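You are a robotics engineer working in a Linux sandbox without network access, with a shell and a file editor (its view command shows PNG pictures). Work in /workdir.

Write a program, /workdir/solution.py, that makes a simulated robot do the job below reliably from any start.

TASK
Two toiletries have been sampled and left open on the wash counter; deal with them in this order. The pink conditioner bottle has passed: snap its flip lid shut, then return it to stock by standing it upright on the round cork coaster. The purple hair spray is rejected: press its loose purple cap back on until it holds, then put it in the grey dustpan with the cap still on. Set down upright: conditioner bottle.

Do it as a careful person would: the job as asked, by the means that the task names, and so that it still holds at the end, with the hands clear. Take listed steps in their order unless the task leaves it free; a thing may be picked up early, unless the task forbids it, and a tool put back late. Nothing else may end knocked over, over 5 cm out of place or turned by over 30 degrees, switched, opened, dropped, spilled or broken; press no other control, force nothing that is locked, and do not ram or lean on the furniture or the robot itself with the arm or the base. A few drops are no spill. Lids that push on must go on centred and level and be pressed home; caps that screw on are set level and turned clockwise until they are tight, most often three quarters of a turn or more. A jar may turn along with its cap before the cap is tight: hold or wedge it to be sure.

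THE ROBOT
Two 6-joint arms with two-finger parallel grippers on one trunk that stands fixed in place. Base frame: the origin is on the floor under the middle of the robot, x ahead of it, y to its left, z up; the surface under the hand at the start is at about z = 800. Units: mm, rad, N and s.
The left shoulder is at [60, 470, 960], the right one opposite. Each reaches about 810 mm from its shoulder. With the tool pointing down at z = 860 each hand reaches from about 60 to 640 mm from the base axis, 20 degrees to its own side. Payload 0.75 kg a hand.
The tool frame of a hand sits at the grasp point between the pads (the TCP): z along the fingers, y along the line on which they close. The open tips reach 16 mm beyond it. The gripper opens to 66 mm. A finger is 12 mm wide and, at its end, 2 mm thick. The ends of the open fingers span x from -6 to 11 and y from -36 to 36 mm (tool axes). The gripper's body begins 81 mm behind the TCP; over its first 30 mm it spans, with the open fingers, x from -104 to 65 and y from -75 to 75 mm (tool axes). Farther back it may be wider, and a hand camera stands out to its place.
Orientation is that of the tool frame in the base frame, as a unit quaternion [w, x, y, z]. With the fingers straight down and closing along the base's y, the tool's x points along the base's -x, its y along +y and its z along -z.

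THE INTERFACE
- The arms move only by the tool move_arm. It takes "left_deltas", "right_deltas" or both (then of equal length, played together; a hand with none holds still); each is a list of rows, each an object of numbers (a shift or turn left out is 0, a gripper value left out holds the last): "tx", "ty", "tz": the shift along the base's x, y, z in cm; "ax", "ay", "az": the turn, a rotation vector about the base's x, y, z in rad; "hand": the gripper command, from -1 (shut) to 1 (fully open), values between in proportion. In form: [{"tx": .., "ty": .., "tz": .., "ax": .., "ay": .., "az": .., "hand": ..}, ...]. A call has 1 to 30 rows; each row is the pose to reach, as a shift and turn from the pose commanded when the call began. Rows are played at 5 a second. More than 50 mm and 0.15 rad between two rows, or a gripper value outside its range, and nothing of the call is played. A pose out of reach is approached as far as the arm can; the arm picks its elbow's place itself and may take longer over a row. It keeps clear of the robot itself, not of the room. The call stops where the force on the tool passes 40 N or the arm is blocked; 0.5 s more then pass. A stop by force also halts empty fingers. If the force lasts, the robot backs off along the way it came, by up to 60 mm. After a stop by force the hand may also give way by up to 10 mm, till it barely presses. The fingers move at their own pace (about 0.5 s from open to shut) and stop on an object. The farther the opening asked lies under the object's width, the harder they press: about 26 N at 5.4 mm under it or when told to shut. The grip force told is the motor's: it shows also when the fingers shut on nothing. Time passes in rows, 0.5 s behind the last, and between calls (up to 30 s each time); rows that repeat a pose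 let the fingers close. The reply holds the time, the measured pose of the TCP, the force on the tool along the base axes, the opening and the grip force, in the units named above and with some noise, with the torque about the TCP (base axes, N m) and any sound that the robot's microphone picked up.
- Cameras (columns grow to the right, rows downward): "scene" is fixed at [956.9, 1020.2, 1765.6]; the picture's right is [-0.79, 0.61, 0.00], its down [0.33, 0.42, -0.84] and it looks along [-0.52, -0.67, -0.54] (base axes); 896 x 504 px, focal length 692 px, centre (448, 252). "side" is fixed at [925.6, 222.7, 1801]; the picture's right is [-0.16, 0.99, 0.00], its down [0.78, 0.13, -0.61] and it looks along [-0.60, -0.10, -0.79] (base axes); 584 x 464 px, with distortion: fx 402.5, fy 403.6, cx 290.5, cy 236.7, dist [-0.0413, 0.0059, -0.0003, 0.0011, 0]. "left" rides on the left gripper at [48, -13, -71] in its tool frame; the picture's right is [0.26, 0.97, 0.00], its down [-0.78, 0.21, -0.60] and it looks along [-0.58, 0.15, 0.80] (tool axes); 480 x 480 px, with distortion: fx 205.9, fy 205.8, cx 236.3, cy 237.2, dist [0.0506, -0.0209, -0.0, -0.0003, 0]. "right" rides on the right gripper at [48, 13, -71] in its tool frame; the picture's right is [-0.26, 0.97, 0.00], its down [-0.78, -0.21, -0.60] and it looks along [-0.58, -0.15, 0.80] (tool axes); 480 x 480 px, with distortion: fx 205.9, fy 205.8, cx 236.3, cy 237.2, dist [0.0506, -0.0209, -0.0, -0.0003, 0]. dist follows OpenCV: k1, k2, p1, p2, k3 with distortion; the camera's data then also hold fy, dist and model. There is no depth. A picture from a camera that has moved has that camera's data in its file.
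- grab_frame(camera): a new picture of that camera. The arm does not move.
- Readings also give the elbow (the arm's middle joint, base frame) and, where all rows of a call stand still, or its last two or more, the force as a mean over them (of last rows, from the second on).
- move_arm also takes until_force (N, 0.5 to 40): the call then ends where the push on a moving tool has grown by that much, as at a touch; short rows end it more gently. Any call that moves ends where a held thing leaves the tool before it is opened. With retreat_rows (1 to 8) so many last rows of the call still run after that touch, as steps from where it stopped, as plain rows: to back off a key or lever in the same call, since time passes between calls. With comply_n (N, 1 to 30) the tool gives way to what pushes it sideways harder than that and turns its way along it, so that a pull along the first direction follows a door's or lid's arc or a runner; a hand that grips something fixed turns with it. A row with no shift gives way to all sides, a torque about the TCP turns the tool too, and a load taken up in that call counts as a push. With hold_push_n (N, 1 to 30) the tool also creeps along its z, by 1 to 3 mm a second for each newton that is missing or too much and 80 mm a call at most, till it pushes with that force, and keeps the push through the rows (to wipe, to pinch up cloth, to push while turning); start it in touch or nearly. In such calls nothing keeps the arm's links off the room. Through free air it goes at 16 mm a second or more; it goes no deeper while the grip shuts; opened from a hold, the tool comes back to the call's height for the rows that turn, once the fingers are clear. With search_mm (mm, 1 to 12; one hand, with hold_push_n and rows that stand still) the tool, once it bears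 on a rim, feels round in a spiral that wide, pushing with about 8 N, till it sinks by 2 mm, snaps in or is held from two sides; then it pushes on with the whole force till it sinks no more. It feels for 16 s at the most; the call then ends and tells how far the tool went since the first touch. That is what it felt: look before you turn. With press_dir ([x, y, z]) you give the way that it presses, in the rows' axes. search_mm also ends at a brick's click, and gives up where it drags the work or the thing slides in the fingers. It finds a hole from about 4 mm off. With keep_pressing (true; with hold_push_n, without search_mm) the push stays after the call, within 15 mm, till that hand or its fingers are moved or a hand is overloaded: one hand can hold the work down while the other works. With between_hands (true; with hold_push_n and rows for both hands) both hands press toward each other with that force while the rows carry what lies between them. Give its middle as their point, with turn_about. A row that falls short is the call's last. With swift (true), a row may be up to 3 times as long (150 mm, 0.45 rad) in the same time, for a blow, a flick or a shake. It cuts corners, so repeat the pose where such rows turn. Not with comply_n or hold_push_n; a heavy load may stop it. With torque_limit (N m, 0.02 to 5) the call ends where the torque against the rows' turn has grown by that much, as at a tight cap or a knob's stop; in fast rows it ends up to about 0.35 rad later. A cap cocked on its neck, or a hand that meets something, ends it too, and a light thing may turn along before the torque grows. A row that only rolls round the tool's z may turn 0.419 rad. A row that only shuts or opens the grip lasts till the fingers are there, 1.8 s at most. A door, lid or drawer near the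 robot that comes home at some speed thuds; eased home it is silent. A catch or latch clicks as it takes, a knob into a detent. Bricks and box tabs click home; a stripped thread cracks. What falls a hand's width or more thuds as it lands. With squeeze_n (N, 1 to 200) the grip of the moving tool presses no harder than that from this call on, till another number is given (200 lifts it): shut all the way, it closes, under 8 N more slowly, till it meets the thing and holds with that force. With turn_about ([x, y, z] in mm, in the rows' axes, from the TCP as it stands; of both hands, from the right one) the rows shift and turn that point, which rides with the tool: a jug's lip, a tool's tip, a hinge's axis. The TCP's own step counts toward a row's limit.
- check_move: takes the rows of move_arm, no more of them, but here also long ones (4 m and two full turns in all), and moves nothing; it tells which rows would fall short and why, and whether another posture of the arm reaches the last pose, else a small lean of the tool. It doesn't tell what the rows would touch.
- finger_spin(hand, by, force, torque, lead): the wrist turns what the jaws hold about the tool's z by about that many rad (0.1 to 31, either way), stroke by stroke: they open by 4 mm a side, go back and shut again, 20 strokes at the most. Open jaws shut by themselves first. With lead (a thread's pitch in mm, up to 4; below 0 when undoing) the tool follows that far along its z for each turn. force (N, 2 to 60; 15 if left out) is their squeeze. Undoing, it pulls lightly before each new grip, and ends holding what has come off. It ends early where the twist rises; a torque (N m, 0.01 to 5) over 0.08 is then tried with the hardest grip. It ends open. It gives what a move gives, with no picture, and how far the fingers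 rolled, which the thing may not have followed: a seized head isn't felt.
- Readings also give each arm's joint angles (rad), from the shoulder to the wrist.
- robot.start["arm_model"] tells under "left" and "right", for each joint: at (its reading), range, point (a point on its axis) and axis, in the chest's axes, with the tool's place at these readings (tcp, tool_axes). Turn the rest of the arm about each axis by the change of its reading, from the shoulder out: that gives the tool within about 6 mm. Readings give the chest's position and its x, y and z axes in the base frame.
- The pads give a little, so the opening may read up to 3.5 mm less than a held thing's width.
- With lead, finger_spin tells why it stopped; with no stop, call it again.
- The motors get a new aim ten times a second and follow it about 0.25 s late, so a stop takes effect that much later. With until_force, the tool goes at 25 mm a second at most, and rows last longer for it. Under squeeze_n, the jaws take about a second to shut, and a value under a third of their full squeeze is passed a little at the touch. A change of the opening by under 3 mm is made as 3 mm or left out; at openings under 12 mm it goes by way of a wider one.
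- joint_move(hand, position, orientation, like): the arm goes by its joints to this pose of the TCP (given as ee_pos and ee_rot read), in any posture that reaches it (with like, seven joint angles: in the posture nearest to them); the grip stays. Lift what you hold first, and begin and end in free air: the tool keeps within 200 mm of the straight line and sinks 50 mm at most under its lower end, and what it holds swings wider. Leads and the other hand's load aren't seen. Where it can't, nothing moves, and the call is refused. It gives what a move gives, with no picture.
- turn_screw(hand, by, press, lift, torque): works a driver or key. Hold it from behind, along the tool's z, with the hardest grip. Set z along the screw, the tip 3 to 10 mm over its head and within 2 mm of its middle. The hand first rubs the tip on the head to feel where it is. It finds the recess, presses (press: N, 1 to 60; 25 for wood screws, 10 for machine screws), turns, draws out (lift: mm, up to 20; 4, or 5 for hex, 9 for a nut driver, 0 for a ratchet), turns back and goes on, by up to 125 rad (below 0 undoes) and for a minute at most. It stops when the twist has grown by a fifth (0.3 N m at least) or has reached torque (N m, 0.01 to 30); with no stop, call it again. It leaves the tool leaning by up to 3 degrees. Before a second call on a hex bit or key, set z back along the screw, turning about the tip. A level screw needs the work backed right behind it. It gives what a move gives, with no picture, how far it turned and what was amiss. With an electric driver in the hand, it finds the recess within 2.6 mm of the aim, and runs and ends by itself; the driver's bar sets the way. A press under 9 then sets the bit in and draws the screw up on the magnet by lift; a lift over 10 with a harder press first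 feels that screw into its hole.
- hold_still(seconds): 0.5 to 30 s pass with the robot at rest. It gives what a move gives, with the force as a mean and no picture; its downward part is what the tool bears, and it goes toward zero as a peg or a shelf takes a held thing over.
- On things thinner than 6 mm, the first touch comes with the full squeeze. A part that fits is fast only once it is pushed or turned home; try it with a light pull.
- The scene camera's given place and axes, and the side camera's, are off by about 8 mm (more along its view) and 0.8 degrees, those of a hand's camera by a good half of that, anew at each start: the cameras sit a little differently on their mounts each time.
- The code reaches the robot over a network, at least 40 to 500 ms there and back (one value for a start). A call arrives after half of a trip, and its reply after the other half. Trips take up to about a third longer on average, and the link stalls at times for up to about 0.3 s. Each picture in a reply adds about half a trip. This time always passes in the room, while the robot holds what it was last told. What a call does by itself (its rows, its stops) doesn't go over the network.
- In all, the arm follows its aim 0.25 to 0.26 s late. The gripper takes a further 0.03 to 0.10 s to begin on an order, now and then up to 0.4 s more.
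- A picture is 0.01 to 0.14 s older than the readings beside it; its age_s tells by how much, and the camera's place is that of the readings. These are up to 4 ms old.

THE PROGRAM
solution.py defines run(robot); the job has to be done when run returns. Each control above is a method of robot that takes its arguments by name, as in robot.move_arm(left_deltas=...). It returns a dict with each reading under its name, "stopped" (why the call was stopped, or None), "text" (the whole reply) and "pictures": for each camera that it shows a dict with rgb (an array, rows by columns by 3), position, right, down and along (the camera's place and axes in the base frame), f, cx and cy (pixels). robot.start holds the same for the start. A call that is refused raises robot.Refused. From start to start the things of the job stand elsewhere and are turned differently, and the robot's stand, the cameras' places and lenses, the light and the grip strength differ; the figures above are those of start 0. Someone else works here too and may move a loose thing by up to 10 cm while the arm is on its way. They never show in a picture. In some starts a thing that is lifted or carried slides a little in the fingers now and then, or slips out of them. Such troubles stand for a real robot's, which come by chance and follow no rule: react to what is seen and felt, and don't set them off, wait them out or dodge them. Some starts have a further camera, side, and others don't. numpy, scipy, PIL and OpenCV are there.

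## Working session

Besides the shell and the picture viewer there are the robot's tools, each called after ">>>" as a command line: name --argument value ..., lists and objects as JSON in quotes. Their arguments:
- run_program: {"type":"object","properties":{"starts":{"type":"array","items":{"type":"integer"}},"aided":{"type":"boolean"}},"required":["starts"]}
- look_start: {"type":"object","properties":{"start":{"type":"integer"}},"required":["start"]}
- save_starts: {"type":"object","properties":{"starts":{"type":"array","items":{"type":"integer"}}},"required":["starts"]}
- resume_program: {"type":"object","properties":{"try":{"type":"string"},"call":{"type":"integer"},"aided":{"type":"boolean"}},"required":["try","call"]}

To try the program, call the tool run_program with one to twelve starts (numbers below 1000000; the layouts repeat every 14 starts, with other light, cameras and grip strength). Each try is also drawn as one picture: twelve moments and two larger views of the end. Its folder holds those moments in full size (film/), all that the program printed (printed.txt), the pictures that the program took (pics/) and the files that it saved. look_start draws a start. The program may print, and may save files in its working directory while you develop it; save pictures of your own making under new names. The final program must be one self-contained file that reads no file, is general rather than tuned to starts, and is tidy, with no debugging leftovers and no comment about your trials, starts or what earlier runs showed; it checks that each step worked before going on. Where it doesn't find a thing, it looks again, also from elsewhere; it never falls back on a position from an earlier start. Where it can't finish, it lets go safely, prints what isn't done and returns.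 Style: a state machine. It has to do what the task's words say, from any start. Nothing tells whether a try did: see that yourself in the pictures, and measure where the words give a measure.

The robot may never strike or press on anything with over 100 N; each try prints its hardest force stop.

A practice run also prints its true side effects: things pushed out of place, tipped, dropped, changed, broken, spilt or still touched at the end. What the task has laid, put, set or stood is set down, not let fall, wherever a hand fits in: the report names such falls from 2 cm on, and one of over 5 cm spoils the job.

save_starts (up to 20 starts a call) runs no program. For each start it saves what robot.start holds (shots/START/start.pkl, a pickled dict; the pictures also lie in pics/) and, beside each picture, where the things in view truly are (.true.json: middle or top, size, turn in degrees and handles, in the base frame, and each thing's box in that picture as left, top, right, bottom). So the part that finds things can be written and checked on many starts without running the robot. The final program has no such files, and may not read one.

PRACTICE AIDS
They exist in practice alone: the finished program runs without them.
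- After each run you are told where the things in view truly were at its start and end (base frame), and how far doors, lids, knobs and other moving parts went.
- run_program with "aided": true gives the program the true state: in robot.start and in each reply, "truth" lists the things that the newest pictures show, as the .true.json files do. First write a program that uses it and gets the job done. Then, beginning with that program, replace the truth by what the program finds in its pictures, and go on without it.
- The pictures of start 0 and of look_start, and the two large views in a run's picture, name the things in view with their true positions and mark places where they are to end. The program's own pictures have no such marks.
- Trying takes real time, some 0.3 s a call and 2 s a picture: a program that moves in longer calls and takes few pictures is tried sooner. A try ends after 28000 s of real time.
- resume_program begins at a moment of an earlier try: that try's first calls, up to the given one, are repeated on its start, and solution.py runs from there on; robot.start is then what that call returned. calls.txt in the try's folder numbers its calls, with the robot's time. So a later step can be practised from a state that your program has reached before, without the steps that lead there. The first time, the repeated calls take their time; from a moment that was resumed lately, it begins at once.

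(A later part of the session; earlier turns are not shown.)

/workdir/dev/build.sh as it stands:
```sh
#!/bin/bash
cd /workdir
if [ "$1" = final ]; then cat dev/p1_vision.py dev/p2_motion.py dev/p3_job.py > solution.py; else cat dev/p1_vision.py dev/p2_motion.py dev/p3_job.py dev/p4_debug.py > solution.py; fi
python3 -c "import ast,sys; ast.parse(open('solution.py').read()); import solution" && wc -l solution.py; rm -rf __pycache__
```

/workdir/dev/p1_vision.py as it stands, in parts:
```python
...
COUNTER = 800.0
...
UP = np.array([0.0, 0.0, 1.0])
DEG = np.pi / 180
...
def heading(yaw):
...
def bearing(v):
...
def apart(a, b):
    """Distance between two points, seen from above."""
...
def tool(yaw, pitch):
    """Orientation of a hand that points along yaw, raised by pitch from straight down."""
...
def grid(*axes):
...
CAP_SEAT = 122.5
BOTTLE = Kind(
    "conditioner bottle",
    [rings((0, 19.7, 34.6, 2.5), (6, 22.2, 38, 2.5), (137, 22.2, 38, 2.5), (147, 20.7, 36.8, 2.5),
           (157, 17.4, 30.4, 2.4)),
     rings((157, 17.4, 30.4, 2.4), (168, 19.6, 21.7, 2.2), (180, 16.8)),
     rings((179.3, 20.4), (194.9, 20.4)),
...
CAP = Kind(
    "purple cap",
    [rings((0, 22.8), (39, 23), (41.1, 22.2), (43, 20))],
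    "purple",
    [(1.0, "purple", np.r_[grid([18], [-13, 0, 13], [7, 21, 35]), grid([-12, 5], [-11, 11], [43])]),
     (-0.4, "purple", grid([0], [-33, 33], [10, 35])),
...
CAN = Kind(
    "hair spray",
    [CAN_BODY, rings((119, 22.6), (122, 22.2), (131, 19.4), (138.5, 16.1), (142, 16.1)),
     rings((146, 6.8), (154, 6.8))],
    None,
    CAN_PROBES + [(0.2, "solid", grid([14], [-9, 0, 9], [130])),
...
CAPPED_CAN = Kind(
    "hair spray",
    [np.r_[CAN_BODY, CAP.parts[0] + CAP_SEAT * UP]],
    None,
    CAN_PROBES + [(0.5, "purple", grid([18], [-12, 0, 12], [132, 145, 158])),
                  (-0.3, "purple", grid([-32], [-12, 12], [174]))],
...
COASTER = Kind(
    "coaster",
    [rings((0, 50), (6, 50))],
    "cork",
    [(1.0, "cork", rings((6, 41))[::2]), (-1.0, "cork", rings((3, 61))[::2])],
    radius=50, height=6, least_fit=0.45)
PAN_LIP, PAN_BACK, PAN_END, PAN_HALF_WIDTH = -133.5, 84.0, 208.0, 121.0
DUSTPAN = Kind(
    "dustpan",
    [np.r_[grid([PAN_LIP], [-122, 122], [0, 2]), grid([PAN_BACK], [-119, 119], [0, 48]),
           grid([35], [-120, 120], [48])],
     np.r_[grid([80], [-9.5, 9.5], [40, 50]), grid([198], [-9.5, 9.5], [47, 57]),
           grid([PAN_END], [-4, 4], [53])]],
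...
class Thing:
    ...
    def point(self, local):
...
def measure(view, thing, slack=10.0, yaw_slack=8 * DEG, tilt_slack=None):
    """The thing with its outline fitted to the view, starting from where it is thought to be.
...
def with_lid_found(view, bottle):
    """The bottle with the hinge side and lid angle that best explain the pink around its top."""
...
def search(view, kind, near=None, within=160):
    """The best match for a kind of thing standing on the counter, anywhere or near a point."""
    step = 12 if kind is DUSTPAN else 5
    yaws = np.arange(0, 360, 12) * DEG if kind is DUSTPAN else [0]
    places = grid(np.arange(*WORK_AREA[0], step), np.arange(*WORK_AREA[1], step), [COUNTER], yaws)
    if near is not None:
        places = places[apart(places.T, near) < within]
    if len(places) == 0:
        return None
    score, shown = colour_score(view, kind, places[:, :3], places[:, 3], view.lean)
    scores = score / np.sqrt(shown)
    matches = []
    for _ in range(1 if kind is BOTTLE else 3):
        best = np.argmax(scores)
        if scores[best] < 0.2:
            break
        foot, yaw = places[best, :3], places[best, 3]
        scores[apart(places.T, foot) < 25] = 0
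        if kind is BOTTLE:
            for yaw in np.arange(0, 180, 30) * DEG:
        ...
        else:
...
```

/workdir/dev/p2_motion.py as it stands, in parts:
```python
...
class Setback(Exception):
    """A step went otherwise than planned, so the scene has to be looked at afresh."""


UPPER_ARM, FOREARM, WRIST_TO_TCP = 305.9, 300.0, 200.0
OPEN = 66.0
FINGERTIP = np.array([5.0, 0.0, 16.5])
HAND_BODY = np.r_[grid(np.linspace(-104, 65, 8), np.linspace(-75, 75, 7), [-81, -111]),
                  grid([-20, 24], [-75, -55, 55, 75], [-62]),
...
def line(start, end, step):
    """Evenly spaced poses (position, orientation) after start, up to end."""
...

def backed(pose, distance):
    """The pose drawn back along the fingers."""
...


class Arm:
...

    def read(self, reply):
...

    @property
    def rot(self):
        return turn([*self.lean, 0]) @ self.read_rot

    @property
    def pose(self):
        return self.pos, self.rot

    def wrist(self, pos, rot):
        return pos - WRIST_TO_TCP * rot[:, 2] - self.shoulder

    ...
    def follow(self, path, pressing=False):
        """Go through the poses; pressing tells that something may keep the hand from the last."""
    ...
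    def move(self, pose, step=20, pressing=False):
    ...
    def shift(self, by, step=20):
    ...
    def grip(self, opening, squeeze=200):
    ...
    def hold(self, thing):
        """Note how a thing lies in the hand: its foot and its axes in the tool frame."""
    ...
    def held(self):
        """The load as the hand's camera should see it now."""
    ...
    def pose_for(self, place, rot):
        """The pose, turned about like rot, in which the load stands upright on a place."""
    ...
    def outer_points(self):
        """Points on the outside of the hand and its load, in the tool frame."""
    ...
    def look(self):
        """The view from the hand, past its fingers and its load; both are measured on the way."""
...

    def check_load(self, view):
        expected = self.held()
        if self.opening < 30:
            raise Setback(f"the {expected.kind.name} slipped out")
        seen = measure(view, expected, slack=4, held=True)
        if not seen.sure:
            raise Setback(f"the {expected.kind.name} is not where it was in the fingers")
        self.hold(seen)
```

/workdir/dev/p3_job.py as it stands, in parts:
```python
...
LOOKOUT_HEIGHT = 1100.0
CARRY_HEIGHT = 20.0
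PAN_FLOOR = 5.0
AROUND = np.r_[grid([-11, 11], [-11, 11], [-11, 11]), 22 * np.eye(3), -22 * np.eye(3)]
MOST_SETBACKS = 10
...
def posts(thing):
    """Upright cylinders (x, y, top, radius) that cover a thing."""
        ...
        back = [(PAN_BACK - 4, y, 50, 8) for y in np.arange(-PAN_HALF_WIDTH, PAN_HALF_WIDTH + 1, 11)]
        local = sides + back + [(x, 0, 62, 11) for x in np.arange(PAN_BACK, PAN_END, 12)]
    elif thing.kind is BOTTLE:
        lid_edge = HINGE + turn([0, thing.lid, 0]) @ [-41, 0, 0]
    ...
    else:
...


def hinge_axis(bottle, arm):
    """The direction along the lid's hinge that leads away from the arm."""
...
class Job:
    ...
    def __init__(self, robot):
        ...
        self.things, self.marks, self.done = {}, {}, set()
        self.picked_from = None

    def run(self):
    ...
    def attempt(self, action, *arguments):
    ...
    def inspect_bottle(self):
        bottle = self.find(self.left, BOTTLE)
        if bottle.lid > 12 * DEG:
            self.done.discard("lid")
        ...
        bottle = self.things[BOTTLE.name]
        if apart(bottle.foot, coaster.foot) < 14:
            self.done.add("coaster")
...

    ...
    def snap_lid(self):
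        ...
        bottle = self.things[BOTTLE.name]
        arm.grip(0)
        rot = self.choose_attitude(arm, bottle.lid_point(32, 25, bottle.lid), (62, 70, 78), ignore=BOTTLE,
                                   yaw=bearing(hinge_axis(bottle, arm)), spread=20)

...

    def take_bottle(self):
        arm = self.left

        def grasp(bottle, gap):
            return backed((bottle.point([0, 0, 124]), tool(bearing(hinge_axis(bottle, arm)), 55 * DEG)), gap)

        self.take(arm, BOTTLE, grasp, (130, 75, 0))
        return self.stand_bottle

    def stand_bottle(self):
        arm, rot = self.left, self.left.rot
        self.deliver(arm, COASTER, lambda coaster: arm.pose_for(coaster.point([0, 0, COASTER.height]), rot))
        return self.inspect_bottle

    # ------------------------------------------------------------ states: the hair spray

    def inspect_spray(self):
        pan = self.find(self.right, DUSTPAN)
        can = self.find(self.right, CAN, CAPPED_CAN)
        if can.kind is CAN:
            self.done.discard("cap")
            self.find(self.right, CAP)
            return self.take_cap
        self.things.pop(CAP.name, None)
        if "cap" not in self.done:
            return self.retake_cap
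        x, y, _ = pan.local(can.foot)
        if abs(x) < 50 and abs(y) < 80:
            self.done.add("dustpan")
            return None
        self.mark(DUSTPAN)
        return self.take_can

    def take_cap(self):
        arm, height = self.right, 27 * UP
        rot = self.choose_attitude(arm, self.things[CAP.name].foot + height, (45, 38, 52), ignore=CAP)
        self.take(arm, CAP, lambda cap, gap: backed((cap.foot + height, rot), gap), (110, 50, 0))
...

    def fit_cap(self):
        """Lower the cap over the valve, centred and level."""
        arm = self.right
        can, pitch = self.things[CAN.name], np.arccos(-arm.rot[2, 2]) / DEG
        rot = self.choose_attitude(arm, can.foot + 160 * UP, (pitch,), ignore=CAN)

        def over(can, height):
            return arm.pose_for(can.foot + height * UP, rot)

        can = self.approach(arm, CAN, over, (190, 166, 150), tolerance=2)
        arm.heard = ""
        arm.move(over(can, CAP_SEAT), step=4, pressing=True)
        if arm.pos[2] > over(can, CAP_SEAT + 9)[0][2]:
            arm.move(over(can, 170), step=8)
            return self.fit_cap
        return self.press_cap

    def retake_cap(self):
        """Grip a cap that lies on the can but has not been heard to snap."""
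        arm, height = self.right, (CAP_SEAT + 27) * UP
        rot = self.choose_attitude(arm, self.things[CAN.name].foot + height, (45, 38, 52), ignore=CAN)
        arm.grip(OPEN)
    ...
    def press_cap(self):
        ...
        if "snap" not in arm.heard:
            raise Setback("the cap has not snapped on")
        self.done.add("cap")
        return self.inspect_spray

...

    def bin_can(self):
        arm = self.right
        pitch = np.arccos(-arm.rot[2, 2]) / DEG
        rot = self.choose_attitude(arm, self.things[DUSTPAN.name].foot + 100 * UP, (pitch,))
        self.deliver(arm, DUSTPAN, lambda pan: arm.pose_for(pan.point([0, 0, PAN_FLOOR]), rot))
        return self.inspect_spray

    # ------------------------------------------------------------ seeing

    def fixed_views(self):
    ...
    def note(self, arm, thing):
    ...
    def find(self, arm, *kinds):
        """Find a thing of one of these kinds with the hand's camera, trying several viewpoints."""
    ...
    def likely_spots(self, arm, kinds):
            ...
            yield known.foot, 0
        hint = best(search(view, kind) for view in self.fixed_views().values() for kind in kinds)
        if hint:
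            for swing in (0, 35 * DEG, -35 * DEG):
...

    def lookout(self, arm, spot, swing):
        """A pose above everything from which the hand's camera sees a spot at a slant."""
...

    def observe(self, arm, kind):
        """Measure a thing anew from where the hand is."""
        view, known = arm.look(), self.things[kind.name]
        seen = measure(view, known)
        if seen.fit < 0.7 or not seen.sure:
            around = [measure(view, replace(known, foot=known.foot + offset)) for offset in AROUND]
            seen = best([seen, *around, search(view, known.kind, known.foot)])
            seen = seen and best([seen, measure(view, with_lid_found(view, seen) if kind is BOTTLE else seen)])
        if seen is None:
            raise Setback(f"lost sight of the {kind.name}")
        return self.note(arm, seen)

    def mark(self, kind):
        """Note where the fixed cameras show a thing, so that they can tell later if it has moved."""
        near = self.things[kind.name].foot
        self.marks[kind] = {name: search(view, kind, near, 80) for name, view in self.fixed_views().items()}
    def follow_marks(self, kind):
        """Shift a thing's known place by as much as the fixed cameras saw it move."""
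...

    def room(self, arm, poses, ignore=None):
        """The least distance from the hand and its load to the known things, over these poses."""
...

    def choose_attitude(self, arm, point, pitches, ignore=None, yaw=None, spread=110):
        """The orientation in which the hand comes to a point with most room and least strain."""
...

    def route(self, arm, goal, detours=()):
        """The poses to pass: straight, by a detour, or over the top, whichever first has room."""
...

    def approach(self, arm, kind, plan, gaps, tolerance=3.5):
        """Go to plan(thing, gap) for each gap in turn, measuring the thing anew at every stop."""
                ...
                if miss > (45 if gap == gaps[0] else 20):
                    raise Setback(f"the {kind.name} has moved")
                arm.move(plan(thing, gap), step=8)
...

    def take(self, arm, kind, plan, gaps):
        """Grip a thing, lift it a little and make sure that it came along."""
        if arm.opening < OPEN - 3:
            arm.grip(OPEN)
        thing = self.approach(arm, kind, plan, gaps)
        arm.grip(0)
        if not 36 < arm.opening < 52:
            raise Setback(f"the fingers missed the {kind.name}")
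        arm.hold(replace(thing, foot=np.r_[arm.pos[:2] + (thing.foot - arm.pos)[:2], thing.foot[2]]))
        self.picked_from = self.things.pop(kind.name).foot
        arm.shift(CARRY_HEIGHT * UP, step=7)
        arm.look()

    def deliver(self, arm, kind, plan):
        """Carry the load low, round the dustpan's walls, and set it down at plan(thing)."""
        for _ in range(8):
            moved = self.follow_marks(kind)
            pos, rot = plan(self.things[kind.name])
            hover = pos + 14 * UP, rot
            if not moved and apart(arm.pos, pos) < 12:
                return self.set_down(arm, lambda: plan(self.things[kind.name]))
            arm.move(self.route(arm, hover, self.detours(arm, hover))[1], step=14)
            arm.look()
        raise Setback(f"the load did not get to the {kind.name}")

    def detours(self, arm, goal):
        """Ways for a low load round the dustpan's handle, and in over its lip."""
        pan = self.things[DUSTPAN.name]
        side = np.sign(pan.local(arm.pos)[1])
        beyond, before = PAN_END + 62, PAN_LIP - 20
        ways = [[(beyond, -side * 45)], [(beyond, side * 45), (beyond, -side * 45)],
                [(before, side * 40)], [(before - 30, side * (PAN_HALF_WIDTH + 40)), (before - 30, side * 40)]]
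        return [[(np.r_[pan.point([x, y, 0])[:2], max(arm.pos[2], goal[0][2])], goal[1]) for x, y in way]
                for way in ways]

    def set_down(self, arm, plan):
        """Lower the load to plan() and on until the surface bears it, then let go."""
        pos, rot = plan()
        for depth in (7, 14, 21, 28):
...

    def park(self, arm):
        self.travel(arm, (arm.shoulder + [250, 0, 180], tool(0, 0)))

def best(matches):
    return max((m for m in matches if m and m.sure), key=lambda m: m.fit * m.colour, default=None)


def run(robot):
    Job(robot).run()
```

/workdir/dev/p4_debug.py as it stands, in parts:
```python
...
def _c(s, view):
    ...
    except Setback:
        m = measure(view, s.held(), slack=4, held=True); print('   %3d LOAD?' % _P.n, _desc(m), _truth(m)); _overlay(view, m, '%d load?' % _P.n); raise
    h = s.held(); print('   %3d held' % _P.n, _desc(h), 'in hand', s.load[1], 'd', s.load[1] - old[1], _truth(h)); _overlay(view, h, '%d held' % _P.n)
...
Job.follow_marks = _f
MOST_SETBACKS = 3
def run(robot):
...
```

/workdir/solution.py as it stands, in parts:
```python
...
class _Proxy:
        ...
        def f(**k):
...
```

```bash
cd /workdir; python3 - <<'EOF'
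p='dev/p2_motion.py'; s=open(p).read()
s=s.replace('''    """A step went otherwise than planned, so the scene has to be looked at afresh."""

''','''    """A step went otherwise than planned, so the scene has to be looked at afresh."""


class Moved(Setback):
    """A thing is no longer where it was seen."""

''')
old=s[s.index('    def check_load'):]
new='''    def check_load(self, view):
        """Measure the load in the fingers; if it is not where it was, see how far it has slid."""
        expected = self.held()
        if self.opening < 30:
            raise Setback(f"the {expected.kind.name} slipped out")
        seen = measure(view, expected, 3, 2 * DEG, tilt_slack=1.5 * DEG)
        if seen.fit < 0.65 or not seen.sure:
            ahead = heading(bearing(self.rot[:, 2]))
            slid = [replace(expected, foot=expected.foot - down * UP + out * ahead)
                    for down, out in grid(np.arange(0, 49, 8), [-10, 0, 10, 20])]
            seen = best([seen, *(measure(view, start, 7, 2 * DEG, tilt_slack=7 * DEG) for start in slid)])
        if seen is None:
            raise Setback(f"the {expected.kind.name} is not where it was in the fingers")
        self.hold(seen)
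'''
s=s.replace(old,new)
open(p,'w').write(s)

p='dev/p3_job.py'; s=open(p).read()
def sub(a,b,new):
    global s
    i=s.index(a); j=s.index(b,i) if b else len(s)
    s=s[:i]+new+s[j:]
s=s.replace('''CARRY_HEIGHT = 20.0
PAN_FLOOR = 5.0
''','''CARRY_HEIGHT = 22.0
PAN_FLOOR = 5.0
''')
s=s.replace('''        local = sides + back + [(x, 0, 62, 11) for x in np.arange(PAN_BACK, PAN_END, 12)]
''','''        handle = [(x, 0, 62, 11) for x in np.arange(PAN_BACK, PAN_END, 12)]
        floor = [(x, y, PAN_FLOOR, 40) for x, y in grid([-100, -50, 0, 50], [-90, -45, 0, 45, 90])]
        local = sides + back + handle + floor
''')
s=s.replace("        self.picked_from = None\n","        self.trail = []\n")
s=s.replace("if bottle.lid > 12 * DEG:","if bottle.lid > 22 * DEG:")
s=s.replace("""        if apart(bottle.foot, coaster.foot) < 14:""","""        if apart(bottle.foot, coaster.foot) < 12:""")
sub('    def take_bottle','    def stand_bottle','''    def take_bottle(self):
        arm, coaster, seen_from_above = self.left, self.things[COASTER.name], self.things[BOTTLE.name]

        def grasp(bottle, gap):
            return backed((bottle.point([0, 0, 124]), tool(bearing(hinge_axis(bottle, arm)), 55 * DEG)), gap)

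        bottle = self.take(arm, BOTTLE, grasp, (130, 70, 0))
        if apart(bottle.foot, seen_from_above.foot) < 25:
            # The hand's readings are off by another amount in this posture than at the lookout.
            self.things[COASTER.name] = replace(coaster, foot=coaster.foot + bottle.foot - seen_from_above.foot)
        return self.stand_bottle

''')
sub('    def stand_bottle','    # ------------------------------------------------------------ states: the hair','''    def stand_bottle(self):
        self.deliver(self.left, COASTER, COASTER.height, self.left.rot)
        return self.inspect_bottle

''')
sub('    def inspect_spray','    def take_cap','''    def inspect_spray(self):
        pan = self.find(self.right, DUSTPAN)
        can = self.find(self.right, CAN, CAPPED_CAN)
        if can.kind is CAN:
            self.done.discard("cap")
            self.right.heard = ""
            self.find(self.right, CAP)
            return self.take_cap
        self.things.pop(CAP.name, None)
        if "snap" not in self.right.heard:
            return self.retake_cap
        self.done.add("cap")
        x, y, _ = pan.local(can.foot)
        if abs(x) < 50 and abs(y) < 80:
            self.done.add("dustpan")
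            return None
        self.mark(DUSTPAN)
        return self.take_can

''')
sub('    def fit_cap','    def retake_cap','''    def fit_cap(self):
        """Lower the cap over the valve, centred and level."""
        arm = self.right
        rot = self.choose_attitude(arm, self.things[CAN.name].foot + 160 * UP, (arm.pitch,), ignore=CAN)

        def over(can, height):
            return arm.pose_for(can.foot + height * UP, rot)

        try:
            can = self.approach(arm, CAN, over, (195, 166, 150), tolerance=2)
        except Moved as trouble:
            print(trouble)
            self.things[CAN.name] = trouble.thing or self.hint([CAN]) or self.things[CAN.name]
            return self.fit_cap
        arm.move(over(can, CAP_SEAT), step=4, pressing=True)
        if arm.pos[2] > over(can, CAP_SEAT + 9)[0][2]:
            arm.move(over(can, 170), step=8)
            return self.fit_cap
        return self.press_cap

''')
s=s.replace('''        arm.grip(0)
        arm.heard = ""
        return self.press_cap''','''        arm.grip(0)
        return self.press_cap''')
s=s.replace('''            raise Setback("the cap has not snapped on")
        self.done.add("cap")
''','''            raise Setback("the cap has not snapped on")
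''')
sub('    def bin_can','    # ------------------------------------------------------------ seeing','''    def bin_can(self):
        arm = self.right
        rot = self.choose_attitude(arm, self.things[DUSTPAN.name].foot + 110 * UP, (arm.pitch,), ignore=DUSTPAN)
        self.deliver(arm, DUSTPAN, PAN_FLOOR, rot)
        return self.inspect_spray

''')
s=s.replace('''        hint = best(search(view, kind) for view in self.fixed_views().values() for kind in kinds)
''','''        hint = self.hint(kinds)
''')
s=s.replace('''    def lookout(self''','''    def hint(self, kinds):
        return best(search(view, kind) for view in self.fixed_views().values() for kind in kinds)

    def lookout(self''')
sub('    def observe','    def mark(','''    def observe(self, arm, kind):
        """Measure a thing anew from where the hand is."""
        view, known = arm.look(), self.things[kind.name]
        yaw_slack = (8 if known.lid > 22 * DEG else 2) * DEG
        seen = best(measure(view, known, slack, yaw_slack) for slack in (3.5, 10))
        if seen is None or seen.fit < 0.7:
            around = [measure(view, replace(known, foot=known.foot + offset), 10, yaw_slack) for offset in AROUND]
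            seen = best([seen, *around, search(view, known.kind, known.foot)])
        if seen is None:
            raise Moved(f"lost sight of the {kind.name}")
        if kind is BOTTLE and seen.fit < 0.75:
            seen = best([seen, measure(view, with_lid_found(view, seen), 3.5, yaw_slack)])
        return self.note(arm, seen)

''')
sub('    def room(','    def choose_attitude','''    def obstacles(self, ignore=None):
        return np.concatenate([np.zeros((0, 4))] + [posts(thing) for name, thing in self.things.items()
                                                    if not (ignore and name == ignore.name)])

    def room(self, arm, poses, ignore=None):
        """The least distance from the hand and its load to the known things, over these poses."""
        obstacles = self.obstacles(ignore)
        x, y, top, radius = obstacles[obstacles[:, 2] > COUNTER + 25].T
        least, outer = np.inf, arm.outer_points()
        for pos, rot in poses:
            points = (pos + outer @ rot.T)[:, :, None]
            aside, above = np.hypot(points[:, 0] - x, points[:, 1] - y) - radius, points[:, 2] - top
            least = np.maximum(aside, above).min(initial=least)
        return least

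    def bare(self, spot, radius):
        """Whether the counter is free of known things round a spot."""
        obstacles = self.obstacles()
        return np.all(apart(obstacles.T, spot) > obstacles[:, 3] + radius + 10)

''')
sub('    def route(','    def approach(','''    def route(self, arm, goal, step, detours=()):
        """The poses on the way: straight, by a detour, or over the top, whichever first has room."""
        wanted = np.clip(self.room(arm, [arm.pose, goal]), 11, 20) - 3
        ways = [[arm.pose, *vias, goal] for vias in ([], *detours)]
        ways += [[(np.r_[pos[:2], max(pos[2], height)], rot) for pos, rot in (arm.pose, goal)]
                 for height in np.arange(max(arm.pos[2], goal[0][2]), LOOKOUT_HEIGHT + 40, 20)]
        for stops in ways:
            in_reach = all(np.linalg.norm(arm.wrist(*stop)) < 590 for stop in stops[1:-1])
            if in_reach and self.room(arm, polyline(stops, 12)) >= wanted:
                break
        return polyline([arm.pose, *stops, goal], step)

    def travel(self, arm, goal):
        arm.follow(self.route(arm, goal, 20 if arm.load else 30))

''')
s=s.replace('''                    raise Setback(f"the {kind.name} has moved")''','''                    raise Moved(f"the {kind.name} has moved", thing)''')
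sub('    def take(','    def detours(','''    def take(self, arm, kind, plan, gaps):
        """Grip a thing, lift it a little and make sure that it came along. Returns it as it stood."""
        if arm.opening < OPEN - 3:
            arm.grip(OPEN)
        thing = self.approach(arm, kind, plan, gaps, tolerance=4.5)
        arm.grip(0)
        if not 36 < arm.opening < 52:
            raise Setback(f"the fingers missed the {kind.name}")
        arm.hold(self.things.pop(kind.name))
        self.trail = [thing.foot]
        arm.shift(CARRY_HEIGHT * UP, step=7)
        arm.look()
        return thing

    def deliver(self, arm, kind, surface, rot):
        """Carry the load low, in short legs, and set it down on a surface in the middle of a thing."""
        level, gripped_at = self.trail[0][2], arm.load[1]

        def above(height):
            return arm.pose_for(np.r_[self.things[kind.name].foot[:2], level + height], rot)

        path = []
        for _ in range(16):
            if self.follow_marks(kind) or not path and apart(arm.pos, above(0)[0]) > 15:
                path = self.route(arm, above(CARRY_HEIGHT), 14, self.detours(arm, above(CARRY_HEIGHT)))
            if not path:
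                return self.set_down(arm, above(surface + 3))
            if np.linalg.norm(arm.load[1] - gripped_at) > 12:
                raise Setback("the load has slid in the fingers")
            count = int(np.ceil(len(path) / np.ceil(len(path) / 8)))
            arm.follow(path[:count])
            path = path[count:]
            if arm.held().foot[2] < level + 2 * CARRY_HEIGHT:
                self.trail.append(np.r_[arm.held().foot[:2], level])
            arm.look()
        raise Setback(f"the load did not get to the {kind.name}")

''')
sub('    def set_down','    def park','''    def set_down(self, arm, pose):
        """From this pose, lower the load until a surface bears it, and let go."""
        pos, rot = pose
        for depth in np.arange(0, 70, 6):
            before = arm.pos[2]
            arm.move((pos - depth * UP, rot), step=4, pressing=True)
            if arm.pos[2] > pos[2] - depth + 5 and before - arm.pos[2] < 3.5:
                break
        else:
            raise Setback("nothing bears the load")
        arm.move((arm.pos, rot))
        self.let_go(arm)

    def let_go(self, arm):
        """Open the fingers and draw them back; a load is taken to stand where it was held."""
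        if arm.load and arm.load[0].kind is not CAP:
            thing = arm.held()
            self.things[thing.kind.name] = replace(thing, foot=np.r_[thing.foot[:2], COUNTER])
        arm.load = None
        arm.grip(OPEN if arm.opening > 25 else arm.opening + 8)
        arm.move(backed(arm.pose, 80), step=14)

    def withdraw(self, arm):
        """Put down what the hand holds and draw it out of the work."""
        if arm.load and arm.opening > 30:
            self.attempt(self.put_down, arm)
        if arm.load or self.room(arm, [arm.pose]) < 15:
            self.attempt(self.let_go, arm)

    def put_down(self, arm):
        """Set the load down on the last bare spot that it has passed."""
        radius = arm.load[0].kind.radius
        spot = next((spot for spot in reversed(self.trail) if self.bare(spot, radius)), self.trail[0])
        pos, rot = arm.pose_for(spot + CARRY_HEIGHT * UP, arm.rot)
        if apart(pos, arm.pos) < 20:
            pos = np.r_[arm.pos[:2], max(pos[2], min(arm.pos[2], pos[2] + 25))]
        else:
            pos = pos + 20 * UP
            arm.shift(20 * UP, step=7)
            self.travel(arm, (pos, rot))
        self.set_down(arm, (pos, rot))

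''')
s=s.replace('''def best(matches):
    return max((m for m in matches if m and m.sure), key=lambda m: m.fit * m.colour, default=None)


''','')
open(p,'w').write(s)

p='dev/p2_motion.py'; s=open(p).read()
s=s.replace('''    """A thing is no longer where it was seen."""
''','''    """A thing is no longer where it was; thing tells where it is now, if that was seen."""

    def __init__(self, message, thing=None):
        super().__init__(message)
        self.thing = thing
''')
s=s.replace('''def backed(''','''def polyline(stops, step):
    """The poses of line() through several stops, of which repeated ones are skipped."""
    legs = [(a, b) for a, b in zip(stops, stops[1:]) if np.abs(a[0] - b[0]).max() + np.abs(a[1] - b[1]).max() > 1e-6]
    return [pose for leg in legs for pose in line(*leg, step)] or stops[-1:]


def backed(''')
s=s.replace('''    def wrist(self''','''    @property
    def pitch(self):
        """How far the fingers are raised from straight down, in degrees."""
        return np.arccos(-self.rot[2, 2]) / DEG

    def wrist(self''')
open(p,'w').write(s)

p='dev/p4_debug.py'; s=open(p).read()
s=s.replace("m = measure(view, s.held(), slack=4, held=True)","m = measure(view, s.held(), 3, 2 * DEG, 2 * DEG)")
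s=s.replace("MOST_SETBACKS = 3","MOST_SETBACKS = 4")
open(p,'w').write(s)
EOF
dev/build.sh; cat > dev/pr.sh <<'EOF'
#!/bin/bash
# compact printout: pr.sh run [grep-v pattern]
cat /workdir/runs/$1/printed.txt | cut -c1-235 | sed 's/conditioner //; s/  */ /g; s/np.float64//g; s/array//g' | grep -v -E "${2:-^XXXX}"
EOF
chmod +x dev/pr.sh
```

```text
1296 solution.py
```

>>> run_program --starts '[0,1]' --aided true

```text
start 0: the program crashed; ended at 0 s after 2 calls; force stops 0; side effects: none; picture: runs/014_start0/film.png
truly, at the start (base frame, mm): conditioner bottle flip lid middle [565.0, 70.0, 1012.0], turned to 120.0 degrees (shut 0.0, open 150.0); conditioner bottle middle [530.0, 70.0, 897.0], turned -90.0 degrees; coaster middle [350.0, 120.0, 803.0], turned -90.0 degrees; hair spray can middle [437.0, -367.0, 877.0], turned -88.0 degrees; dustpan top [420.0, -70.0, 805.0], turned -90.0 degrees; lid middle [340.0, -280.0, 821.0], turned -90.0 degrees; dustpan middle [420.0, -32.0, 832.0], turned -90.0 degrees
truly, at the end (base frame, mm): conditioner bottle flip lid middle [565.0, 70.0, 1012.0], turned to 120.0 degrees (shut 0.0, open 150.0); conditioner bottle middle [530.0, 70.0, 897.0], turned -90.0 degrees; coaster middle [350.0, 120.0, 803.0], turned -90.0 degrees; hair spray can middle [437.0, -367.0, 877.0], turned -88.0 degrees; dustpan top [420.0, -70.0, 805.0], turned -90.0 degrees; lid middle [340.0, -280.0, 821.0], turned -90.0 degrees; dustpan middle [420.0, -32.0, 832.0], turned -90.0 degrees
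truly, parts that move: conditioner bottle flip lid turns from 0 (shut) to 150 (open) degrees: 120 at the start, 120 to 120 on the way, 120 at the end
inspect_bottle
calls 2 clock 0.0 real 3
Traceback (most recent call last):
  File "solution.py", line 1290, in run
    try: Job(_P).run()
         ~~~~~~~~~~~^^
  File "solution.py", line 759, in run
    if not self.run_stage(arm, inspect):
           ~~~~~~~~~~~~~~^^^^^^^^^^^^^^
  File "solution.py", line 772, in run_stage
    state = state()
  File "solution.py", line 791, in inspect_bottle
    bottle = self.find(self.left, BOTTLE)
  File "solution.py", line 968, in find
    for spot, swing in self.likely_spots(arm, kinds):
                       ~~~~~~~~~~~~~~~~~^^^^^^^^^^^^
  File "solution.py", line 984, in likely_spots
    hint = self.hint(kinds)
  File "solution.py", line 993, in hint
    return best(search(view, kind) for view in self.fixed_views().values() for kind in kinds)
  File "solution.py", line 445, in best
    return max((m for m in matches if m and m.sure), key=lambda m: m.fit ** 2 * m.colour, default=None)
  File "solution.py", line 445, in <genexpr>
    return max((m for m in matches if m and m.sure), key=lambda m: m.fit ** 2 * m.colour, default=None)
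                           ^^^^^^^
  File "solution.py", line 993, in <genexpr>
    return best(search(view, kind) for view in self.fixed_views().values() for kind in kinds)
                ~~~~~~^^^^^^^^^^^^
  File "solution.py", line 481, in search
    return best(matches)
TypeError: 'numpy.int64' object is not callable

start 1: the program crashed; ended at 1 s after 2 calls; force stops 0; side effects: none; picture: runs/014_start1/film.png
truly, at the start (base frame, mm): conditioner bottle flip lid middle [515.0, 70.0, 1012.0], turned to 120.0 degrees (shut 0.0, open 150.0); conditioner bottle middle [480.0, 70.0, 897.0], turned -90.0 degrees; coaster middle [300.0, 120.0, 803.0], turned -90.0 degrees; hair spray can middle [295.0, -378.0, 877.0], turned 127.0 degrees; dustpan top [370.0, -70.0, 805.0], turned -90.0 degrees; lid middle [290.0, -280.0, 821.0], turned -90.0 degrees; dustpan middle [370.0, -32.0, 832.0], turned -90.0 degrees
truly, at the end (base frame, mm): conditioner bottle flip lid middle [515.0, 70.0, 1012.0], turned to 120.0 degrees (shut 0.0, open 150.0); conditioner bottle middle [480.0, 70.0, 897.0], turned -90.0 degrees; coaster middle [300.0, 120.0, 803.0], turned -90.0 degrees; hair spray can middle [295.0, -378.0, 877.0], turned 127.0 degrees; dustpan top [370.0, -70.0, 805.0], turned -90.0 degrees; lid middle [290.0, -280.0, 821.0], turned -90.0 degrees; dustpan middle [370.0, -32.0, 832.0], turned -90.0 degrees
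truly, parts that move: conditioner bottle flip lid turns from 0 (shut) to 150 (open) degrees: 120 at the start, 120 to 120 on the way, 120 at the end
inspect_bottle
calls 2 clock 0.0 real 4
Traceback (most recent call last):
  File "solution.py", line 1290, in run
    try: Job(_P).run()
         ~~~~~~~~~~~^^
  File "solution.py", line 759, in run
    if not self.run_stage(arm, inspect):
           ~~~~~~~~~~~~~~^^^^^^^^^^^^^^
  File "solution.py", line 772, in run_stage
    state = state()
  File "solution.py", line 791, in inspect_bottle
    bottle = self.find(self.left, BOTTLE)
  File "solution.py", line 968, in find
    for spot, swing in self.likely_spots(arm, kinds):
                       ~~~~~~~~~~~~~~~~~^^^^^^^^^^^^
  File "solution.py", line 984, in likely_spots
    hint = self.hint(kinds)
  File "solution.py", line 993, in hint
    return best(search(view, kind) for view in self.fixed_views().values() for kind in kinds)
  File "solution.py", line 445, in best
    return max((m for m in matches if m and m.sure), key=lambda m: m.fit ** 2 * m.colour, default=None)
  File "solution.py", line 445, in <genexpr>
    return max((m for m in matches if m and m.sure), key=lambda m: m.fit ** 2 * m.colour, default=None)
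                           ^^^^^^^
  File "solution.py", line 993, in <genexpr>
    return best(search(view, kind) for view in self.fixed_views().values() for kind in kinds)
                ~~~~~~^^^^^^^^^^^^
  File "solution.py", line 481, in search
    return best(matches)
TypeError: 'numpy.int64' object is not callable
```

```bash
cd /workdir; python3 - <<'EOF'
p='dev/p1_vision.py'; s=open(p).read()
s=s.replace('''        best = np.argmax(scores)
        if scores[best] < 0.2:
            break
        foot, yaw = places[best, :3], places[best, 3]''','''        peak = np.argmax(scores)
        if scores[peak] < 0.2:
            break
        foot, yaw = places[peak, :3], places[peak, 3]''')
open(p,'w').write(s)
EOF
cat > dev/lint.py <<'EOF'
import ast,builtins,symtable,sys
src=open('/workdir/solution.py').read().split('# ================= DEBUG')[0]
top=symtable.symtable(src,'s','exec'); G={s.get_name() for s in top.get_symbols() if s.is_assigned() or s.is_imported() or s.is_namespace()}
used=set()
def walk(t):
    for s in t.get_symbols():
        n=s.get_name()
        if s.is_referenced() and (s.is_global() or t is top): used.add(n)
        if t.get_type()=='function' or str(t.get_type()).lower().endswith('function'):
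            if s.is_local() and n in G: print('shadow',t.get_name(),n)
            if s.is_global() and n not in G and not hasattr(builtins,n): print('undefined',t.get_name(),n)
            if s.is_local() and not s.is_referenced() and n not in('_','self') and not n.startswith('.') and not any(n in [x.get_name() for x in c.get_symbols()] or c.get_children() for c in t.get_children()): print('unused',t.get_name(),n)
    for c in t.get_children(): walk(c)
walk(top)
print('unused globals',G-used-{'run'})
tree=ast.parse(src)
attrs={n.attr for n in ast.walk(tree) if isinstance(n,ast.Attribute) and isinstance(n.ctx,ast.Load)}
for c in tree.body:
    if isinstance(c,ast.ClassDef):
        defs={f.name for f in c.body if isinstance(f,ast.FunctionDef)}|{f.target.id for f in c.body if isinstance(f,ast.AnnAssign)}
        sets={n.attr for n in ast.walk(c) if isinstance(n,ast.Attribute) and isinstance(n.ctx,ast.Store) and getattr(n.value,'id','')=='self'}
        for n in ast.walk(c):
            if isinstance(n,ast.Attribute) and getattr(n.value,'id','')=='self' and n.attr not in defs|sets: print('no attr',c.name,n.attr)
        for d in defs|sets:
            if d not in attrs and not d.startswith('__'): print('unused member',c.name,d)
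for i,l in enumerate(src.split('\n')):
    if len(l)>120: print('long',i+1)
EOF
echo 'python3 dev/lint.py' >> dev/build.sh; dev/build.sh
```

```text
1296 solution.py
unused parts lean
unused find_mount dark
unused find_mount shape
unused find_mount near_tips
unused shape shift
unused with_lid_found gain
unused polyline step
shadow play run
unused check_load ahead
unused mark near
unused obstacles ignore
unused route height
unused detours goal
unused globals set()
```

>>> run_program --starts '[0,1]' --aided true

```text
start 0: the program ran to its end; ended at 176 s after 166 calls; force stops 0; side effects: none; picture: runs/015_start0/film.png
truly, at the start (base frame, mm): conditioner bottle flip lid middle [565.0, 70.0, 1012.0], turned to 120.0 degrees (shut 0.0, open 150.0); conditioner bottle middle [530.0, 70.0, 897.0], turned -90.0 degrees; coaster middle [350.0, 120.0, 803.0], turned -90.0 degrees; hair spray can middle [437.0, -367.0, 877.0], turned -88.0 degrees; dustpan top [420.0, -70.0, 805.0], turned -90.0 degrees; lid middle [340.0, -280.0, 821.0], turned -90.0 degrees; dustpan middle [420.0, -32.0, 832.0], turned -90.0 degrees
truly, at the end (base frame, mm): conditioner bottle flip lid middle [355.0, 111.0, 1006.0], turned to -0.0 degrees (shut 0.0, open 150.0); conditioner bottle middle [356.0, 111.0, 903.0], turned -86.0 degrees; coaster middle [351.0, 119.0, 803.0], turned -90.0 degrees; hair spray can middle [411.0, -57.0, 881.0], turned -39.0 degrees; dustpan top [420.0, -70.0, 805.0], turned -90.0 degrees
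truly, parts that move: conditioner bottle flip lid turns from 0 (shut) to 150 (open) degrees: 120 at the start, -0 to 120.6 on the way, -0 at the end; top left vanity drawer slides from 0 (shut) to 465 (open) mm: 0 at the start, 0 to 0 on the way, 0 at the end; second left vanity drawer slides from 0 (shut) to 465 (open) mm: 0 at the start, 0 to 0 on the way, 0 at the end
([427. , -68.3]), np.float64(0.6))}
   148 r move [-3.1 99.6  1.4] to [ 417.  -150.5  907.1] yaw 55 pitch 57 err [-0.5  1.  -1.5] [-0.2  0.2  0.1] F [-10.0, -8.6, 1.3] op 45.0 t 156.8
   149 held hair spray+cap [ 412.8 -155.8  813.3] yaw 31 lid 0.0 lean [1.3 0.3] fit 0.80 col 0.99 in hand [81.7 -0.1 46.6] d [ 0.7 -0.2  0.4] true [ 422. -158.  896.] err [-9.2  2.2 -5.7] tilt 1
   151 marks False {'scene': (array([ 423.5, -104.2]), np.float64(0.56)), 'side': (array([427. , -68.3]), np.float64(0.6))}
   152 r move [ 0.  97.8  2.9] to [417.  -52.7 910. ] yaw 69 pitch 57 err [2.2 1.  0.8] [ 0.3 -0.3 -0.2] F [-10.5, -8.6, 1.5] op 45.0 t 159.6
   153 held hair spray+cap [414.3 -58.8 815. ] yaw 45 lid 0.0 lean [0.5 0.5] fit 0.80 col 0.99 in hand [82.6  0.2 47.2] d [1.  0.3 0.7] true [422. -60. 899.] err [-7.7  1.2 -7. ] tilt 2
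   155 marks False {'scene': (array([ 423.5, -104.2]), np.float64(0.56)), 'side': (array([427. , -68.3]), np.float64(0.6))}
   156 r press [ -0.9   4.3 -12.2] to [416.1 -48.4 897.8] yaw 70 pitch 56 err [-0.6  0.5  0.8] [0.1 0.1 0.2] F [-10.3, -11.3, 1.1] op 45.0 t 161.8
   157 r press [-2.7 -0.5 -5.5] to [413.4 -48.9 892.3] yaw 70 pitch 56 err [-3.3  0.   1.3] [0.  0.8 0.4] F [1.1, 1.5, 6.7] op 45.0 t 163.0
   158 r press [-1.   0.8 -0.3] to [412.4 -48.1 892. ] yaw 70 pitch 57 err [-4.3  0.8  7. ] [0.4 0.2 0.5] F [-3.1, -2.6, 11.4] op 45.0 t 164.2
   159 r move [-2.7 -0.5  0.3] to [409.7 -48.6 892.3] yaw 70 pitch 56 err [-2.7 -0.5  0.3] [-0.1  0.   0.6] F [12.9, 10.9, -8.2] op 45.0 t 165.2
   160 grip (66.0,) {} 66.0
   161 r move [-20.8 -63.4  47.3] to [ 388.1 -112.2  942. ] yaw 70 pitch 56 err [ 1.6 -0.9  2.7] [-0.2  0.1 -0.6] F [11.2, 9.3, -5.0] op 66.0 t 168.8
inspect_spray
   162 r move [-84.5 -68.8 158.5] to [ 303.6 -181.  1100.5] yaw 50 pitch 16 err [-0.1  3.4  0.5] [ 0.6 -0.3  0.3] F [-6.2, -10.7, -9.2] op 66.0 t 171.4
   163 see dustpan [430.7 -61.9 814.3] yaw 90 lid 0.0 lean [ 1.5 -0.3] fit 0.68 col 0.98 true [420. -70. 805.] err [10.7  8.1 14.3] tilt None
   164 r move [-6.3 -4.9  1.1] to [ 297.3 -185.9 1101.6] yaw 50 pitch 15 err [-0.8 -0.7  1.6] [-0.3  0.3 -0.2] F [10.1, 10.6, 7.0] op 66.0 t 172.6
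   165 see hair spray+cap [422.  -39.7 806.9] yaw 0 lid 0.0 lean [2.9 0.8] fit 0.83 col 0.66 true [411. -57. 881.] err [11.  17.3  2.9] tilt 0
   166 r move [  15.4 -286.8   38.7] to [ 312.7 -472.7 1140.3] yaw -9 pitch 0 err [ 2.7 -2.7  0.3] [-0.  -0.2 -0. ] F [-9.2, 0.1, -11.7] op 66.0 t 175.8
All done.
calls 166 clock 175.8 real 411

start 1: the program ran to its end; ended at 253 s after 191 calls; force stops 0; side effects: none; picture: runs/015_start1/film.png
truly, at the start (base frame, mm): conditioner bottle flip lid middle [515.0, 70.0, 1012.0], turned to 120.0 degrees (shut 0.0, open 150.0); conditioner bottle middle [480.0, 70.0, 897.0], turned -90.0 degrees; coaster middle [300.0, 120.0, 803.0], turned -90.0 degrees; hair spray can middle [295.0, -378.0, 877.0], turned 127.0 degrees; dustpan top [370.0, -70.0, 805.0], turned -90.0 degrees; lid middle [290.0, -280.0, 821.0], turned -90.0 degrees; dustpan middle [370.0, -32.0, 832.0], turned -90.0 degrees
truly, at the end (base frame, mm): conditioner bottle flip lid middle [302.0, 116.0, 1006.0], turned to -0.0 degrees (shut 0.0, open 150.0); conditioner bottle middle [302.0, 116.0, 903.0], turned -91.0 degrees; coaster middle [301.0, 120.0, 803.0], turned -90.0 degrees; hair spray can middle [368.0, -58.0, 881.0], turned 180.0 degrees; towel middle [597.0, -414.0, 841.0], its own corners [[509.0, -227.0, 809.0], [469.0, -588.0, 809.0], [706.0, -595.0, 834.0], [706.0, -231.0, 832.0]], 45% lying open
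truly, parts that move: conditioner bottle flip lid turns from 0 (shut) to 150 (open) degrees: 120 at the start, -0 to 124.5 on the way, -0 at the end; top left vanity drawer slides from 0 (shut) to 465 (open) mm: 0 at the start, 0 to 0 on the way, 0 at the end; second left vanity drawer slides from 0 (shut) to 465 (open) mm: 0 at the start, 0 to 0 on the way, 0 at the end
9.] err [4.3 8.3 4.9] tilt 2
   172 marks False {'scene': None, 'side': (array([370.4, -66. ]), np.float64(0.63))}
   173 r move [ 25.1 108.8  -3.3] to [ 353.2 -149.9  919.4] yaw 18 pitch 56 err [ 0.1  0.2 -2.4] [0.3 0.3 0.1] F [-8.5, -11.6, 0.6] op 46.8 t 230.2
   174 held hair spray+cap [ 353.2 -149.   824.1] yaw 36 lid 0.0 lean [5.  0.5] fit 0.82 col 0.95 in hand [78.8 -0.6 53.6] d [-1.  -0.1  0.6] true [ 350. -156.  897.] err [3.2 7.  4.1] tilt 3
   176 marks False {'scene': None, 'side': (array([370.4, -66. ]), np.float64(0.63))}
   177 r move [22.7 94.1  1.9] to [375.9 -55.8 921.3] yaw 33 pitch 56 err [ 0.8 -0.9 -0.9] [ 0.1 -0.2 -0. ] F [-8.5, -11.7, 2.3] op 46.8 t 233.9
   178 held hair spray+cap [375.9 -55.3 826. ] yaw 51 lid 0.0 lean [5.  0.8] fit 0.83 col 0.94 in hand [79.  -0.6 53.3] d [ 0.2 -0.  -0.4] true [373. -61. 900.] err [2.9 5.7 3. ] tilt 4
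   180 marks False {'scene': None, 'side': (array([370.4, -66. ]), np.float64(0.63))}
   181 r press [ -2.3  -0.6 -18.3] to [373.6 -56.4 903. ] yaw 34 pitch 56 err [-0.9 -1.1 -4.3] [-0.5  0.3  0.5] F [0.3, 1.7, 4.1] op 46.8 t 237.1
   182 r press [0.8 3.2 0. ] to [374.4 -53.2 903. ] yaw 34 pitch 56 err [-0.1  2.1  1.7] [-0.2 -0.2  0.7] F [-6.5, -14.4, 5.3] op 46.8 t 238.3
   183 r press [ 0.   0.8 -0.1] to [374.4 -52.4 902.9] yaw 34 pitch 57 err [-0.1  2.9  7.6] [ 0.  -0.7  0.8] F [3.3, 1.7, 11.9] op 46.8 t 239.7
   184 r move [1.  1.7 0.2] to [375.4 -50.7 903.1] yaw 34 pitch 56 err [1.  1.7 0.2] [-0.2 -0.3  0.6] F [-6.7, -14.8, 3.5] op 46.8 t 240.8
   185 grip (66.0,) {} 65.8
   186 r move [-56.4 -37.3  42.8] to [318.9 -87.1 946. ] yaw 34 pitch 56 err [-0.9 -0.4 -1.5] [ 0.   0.3 -0.2] F [8.7, 14.3, -5.2] op 65.8 t 244.8
inspect_spray
   187 r move [ -45.7 -102.6  151.5] to [ 273.2 -189.7 1097.5] yaw 52 pitch 15 err [ 1.3  0.6 -2.5] [ 0.1 -0.3 -0.2] F [-9.3, -10.7, -9.9] op 65.8 t 247.5
   188 see dustpan [375.4 -50.5 801.9] yaw 95 lid 0.0 lean [5.1 0.7] fit 0.71 col 1.00 true [370. -70. 805.] err [ 5.4 19.5  1.9] tilt None
   189 r move [1.1 3.3 4.8] to [ 274.3 -186.4 1102.3] yaw 53 pitch 15 err [ 1.  -0.3  2.3] [-0.2  0.1  0.3] F [-6.4, -11.9, -11.4] op 65.8 t 249.2
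   190 see hair spray+cap [368.3 -39.9 805.8] yaw 0 lid 0.0 lean [5.  0.9] fit 0.82 col 0.69 true [368. -58. 881.] err [ 0.3 18.1  1.8] tilt 0
   191 r move [  36.8 -284.    39.3] to [ 311.1 -470.4 1141.6] yaw 89 pitch 0 err [ 1.1 -0.4  1.6] [ 0.1 -0.  -0. ] F [-11.0, -1.0, -13.5] op 65.8 t 252.9
All done.
calls 191 clock 252.9 real 585
```

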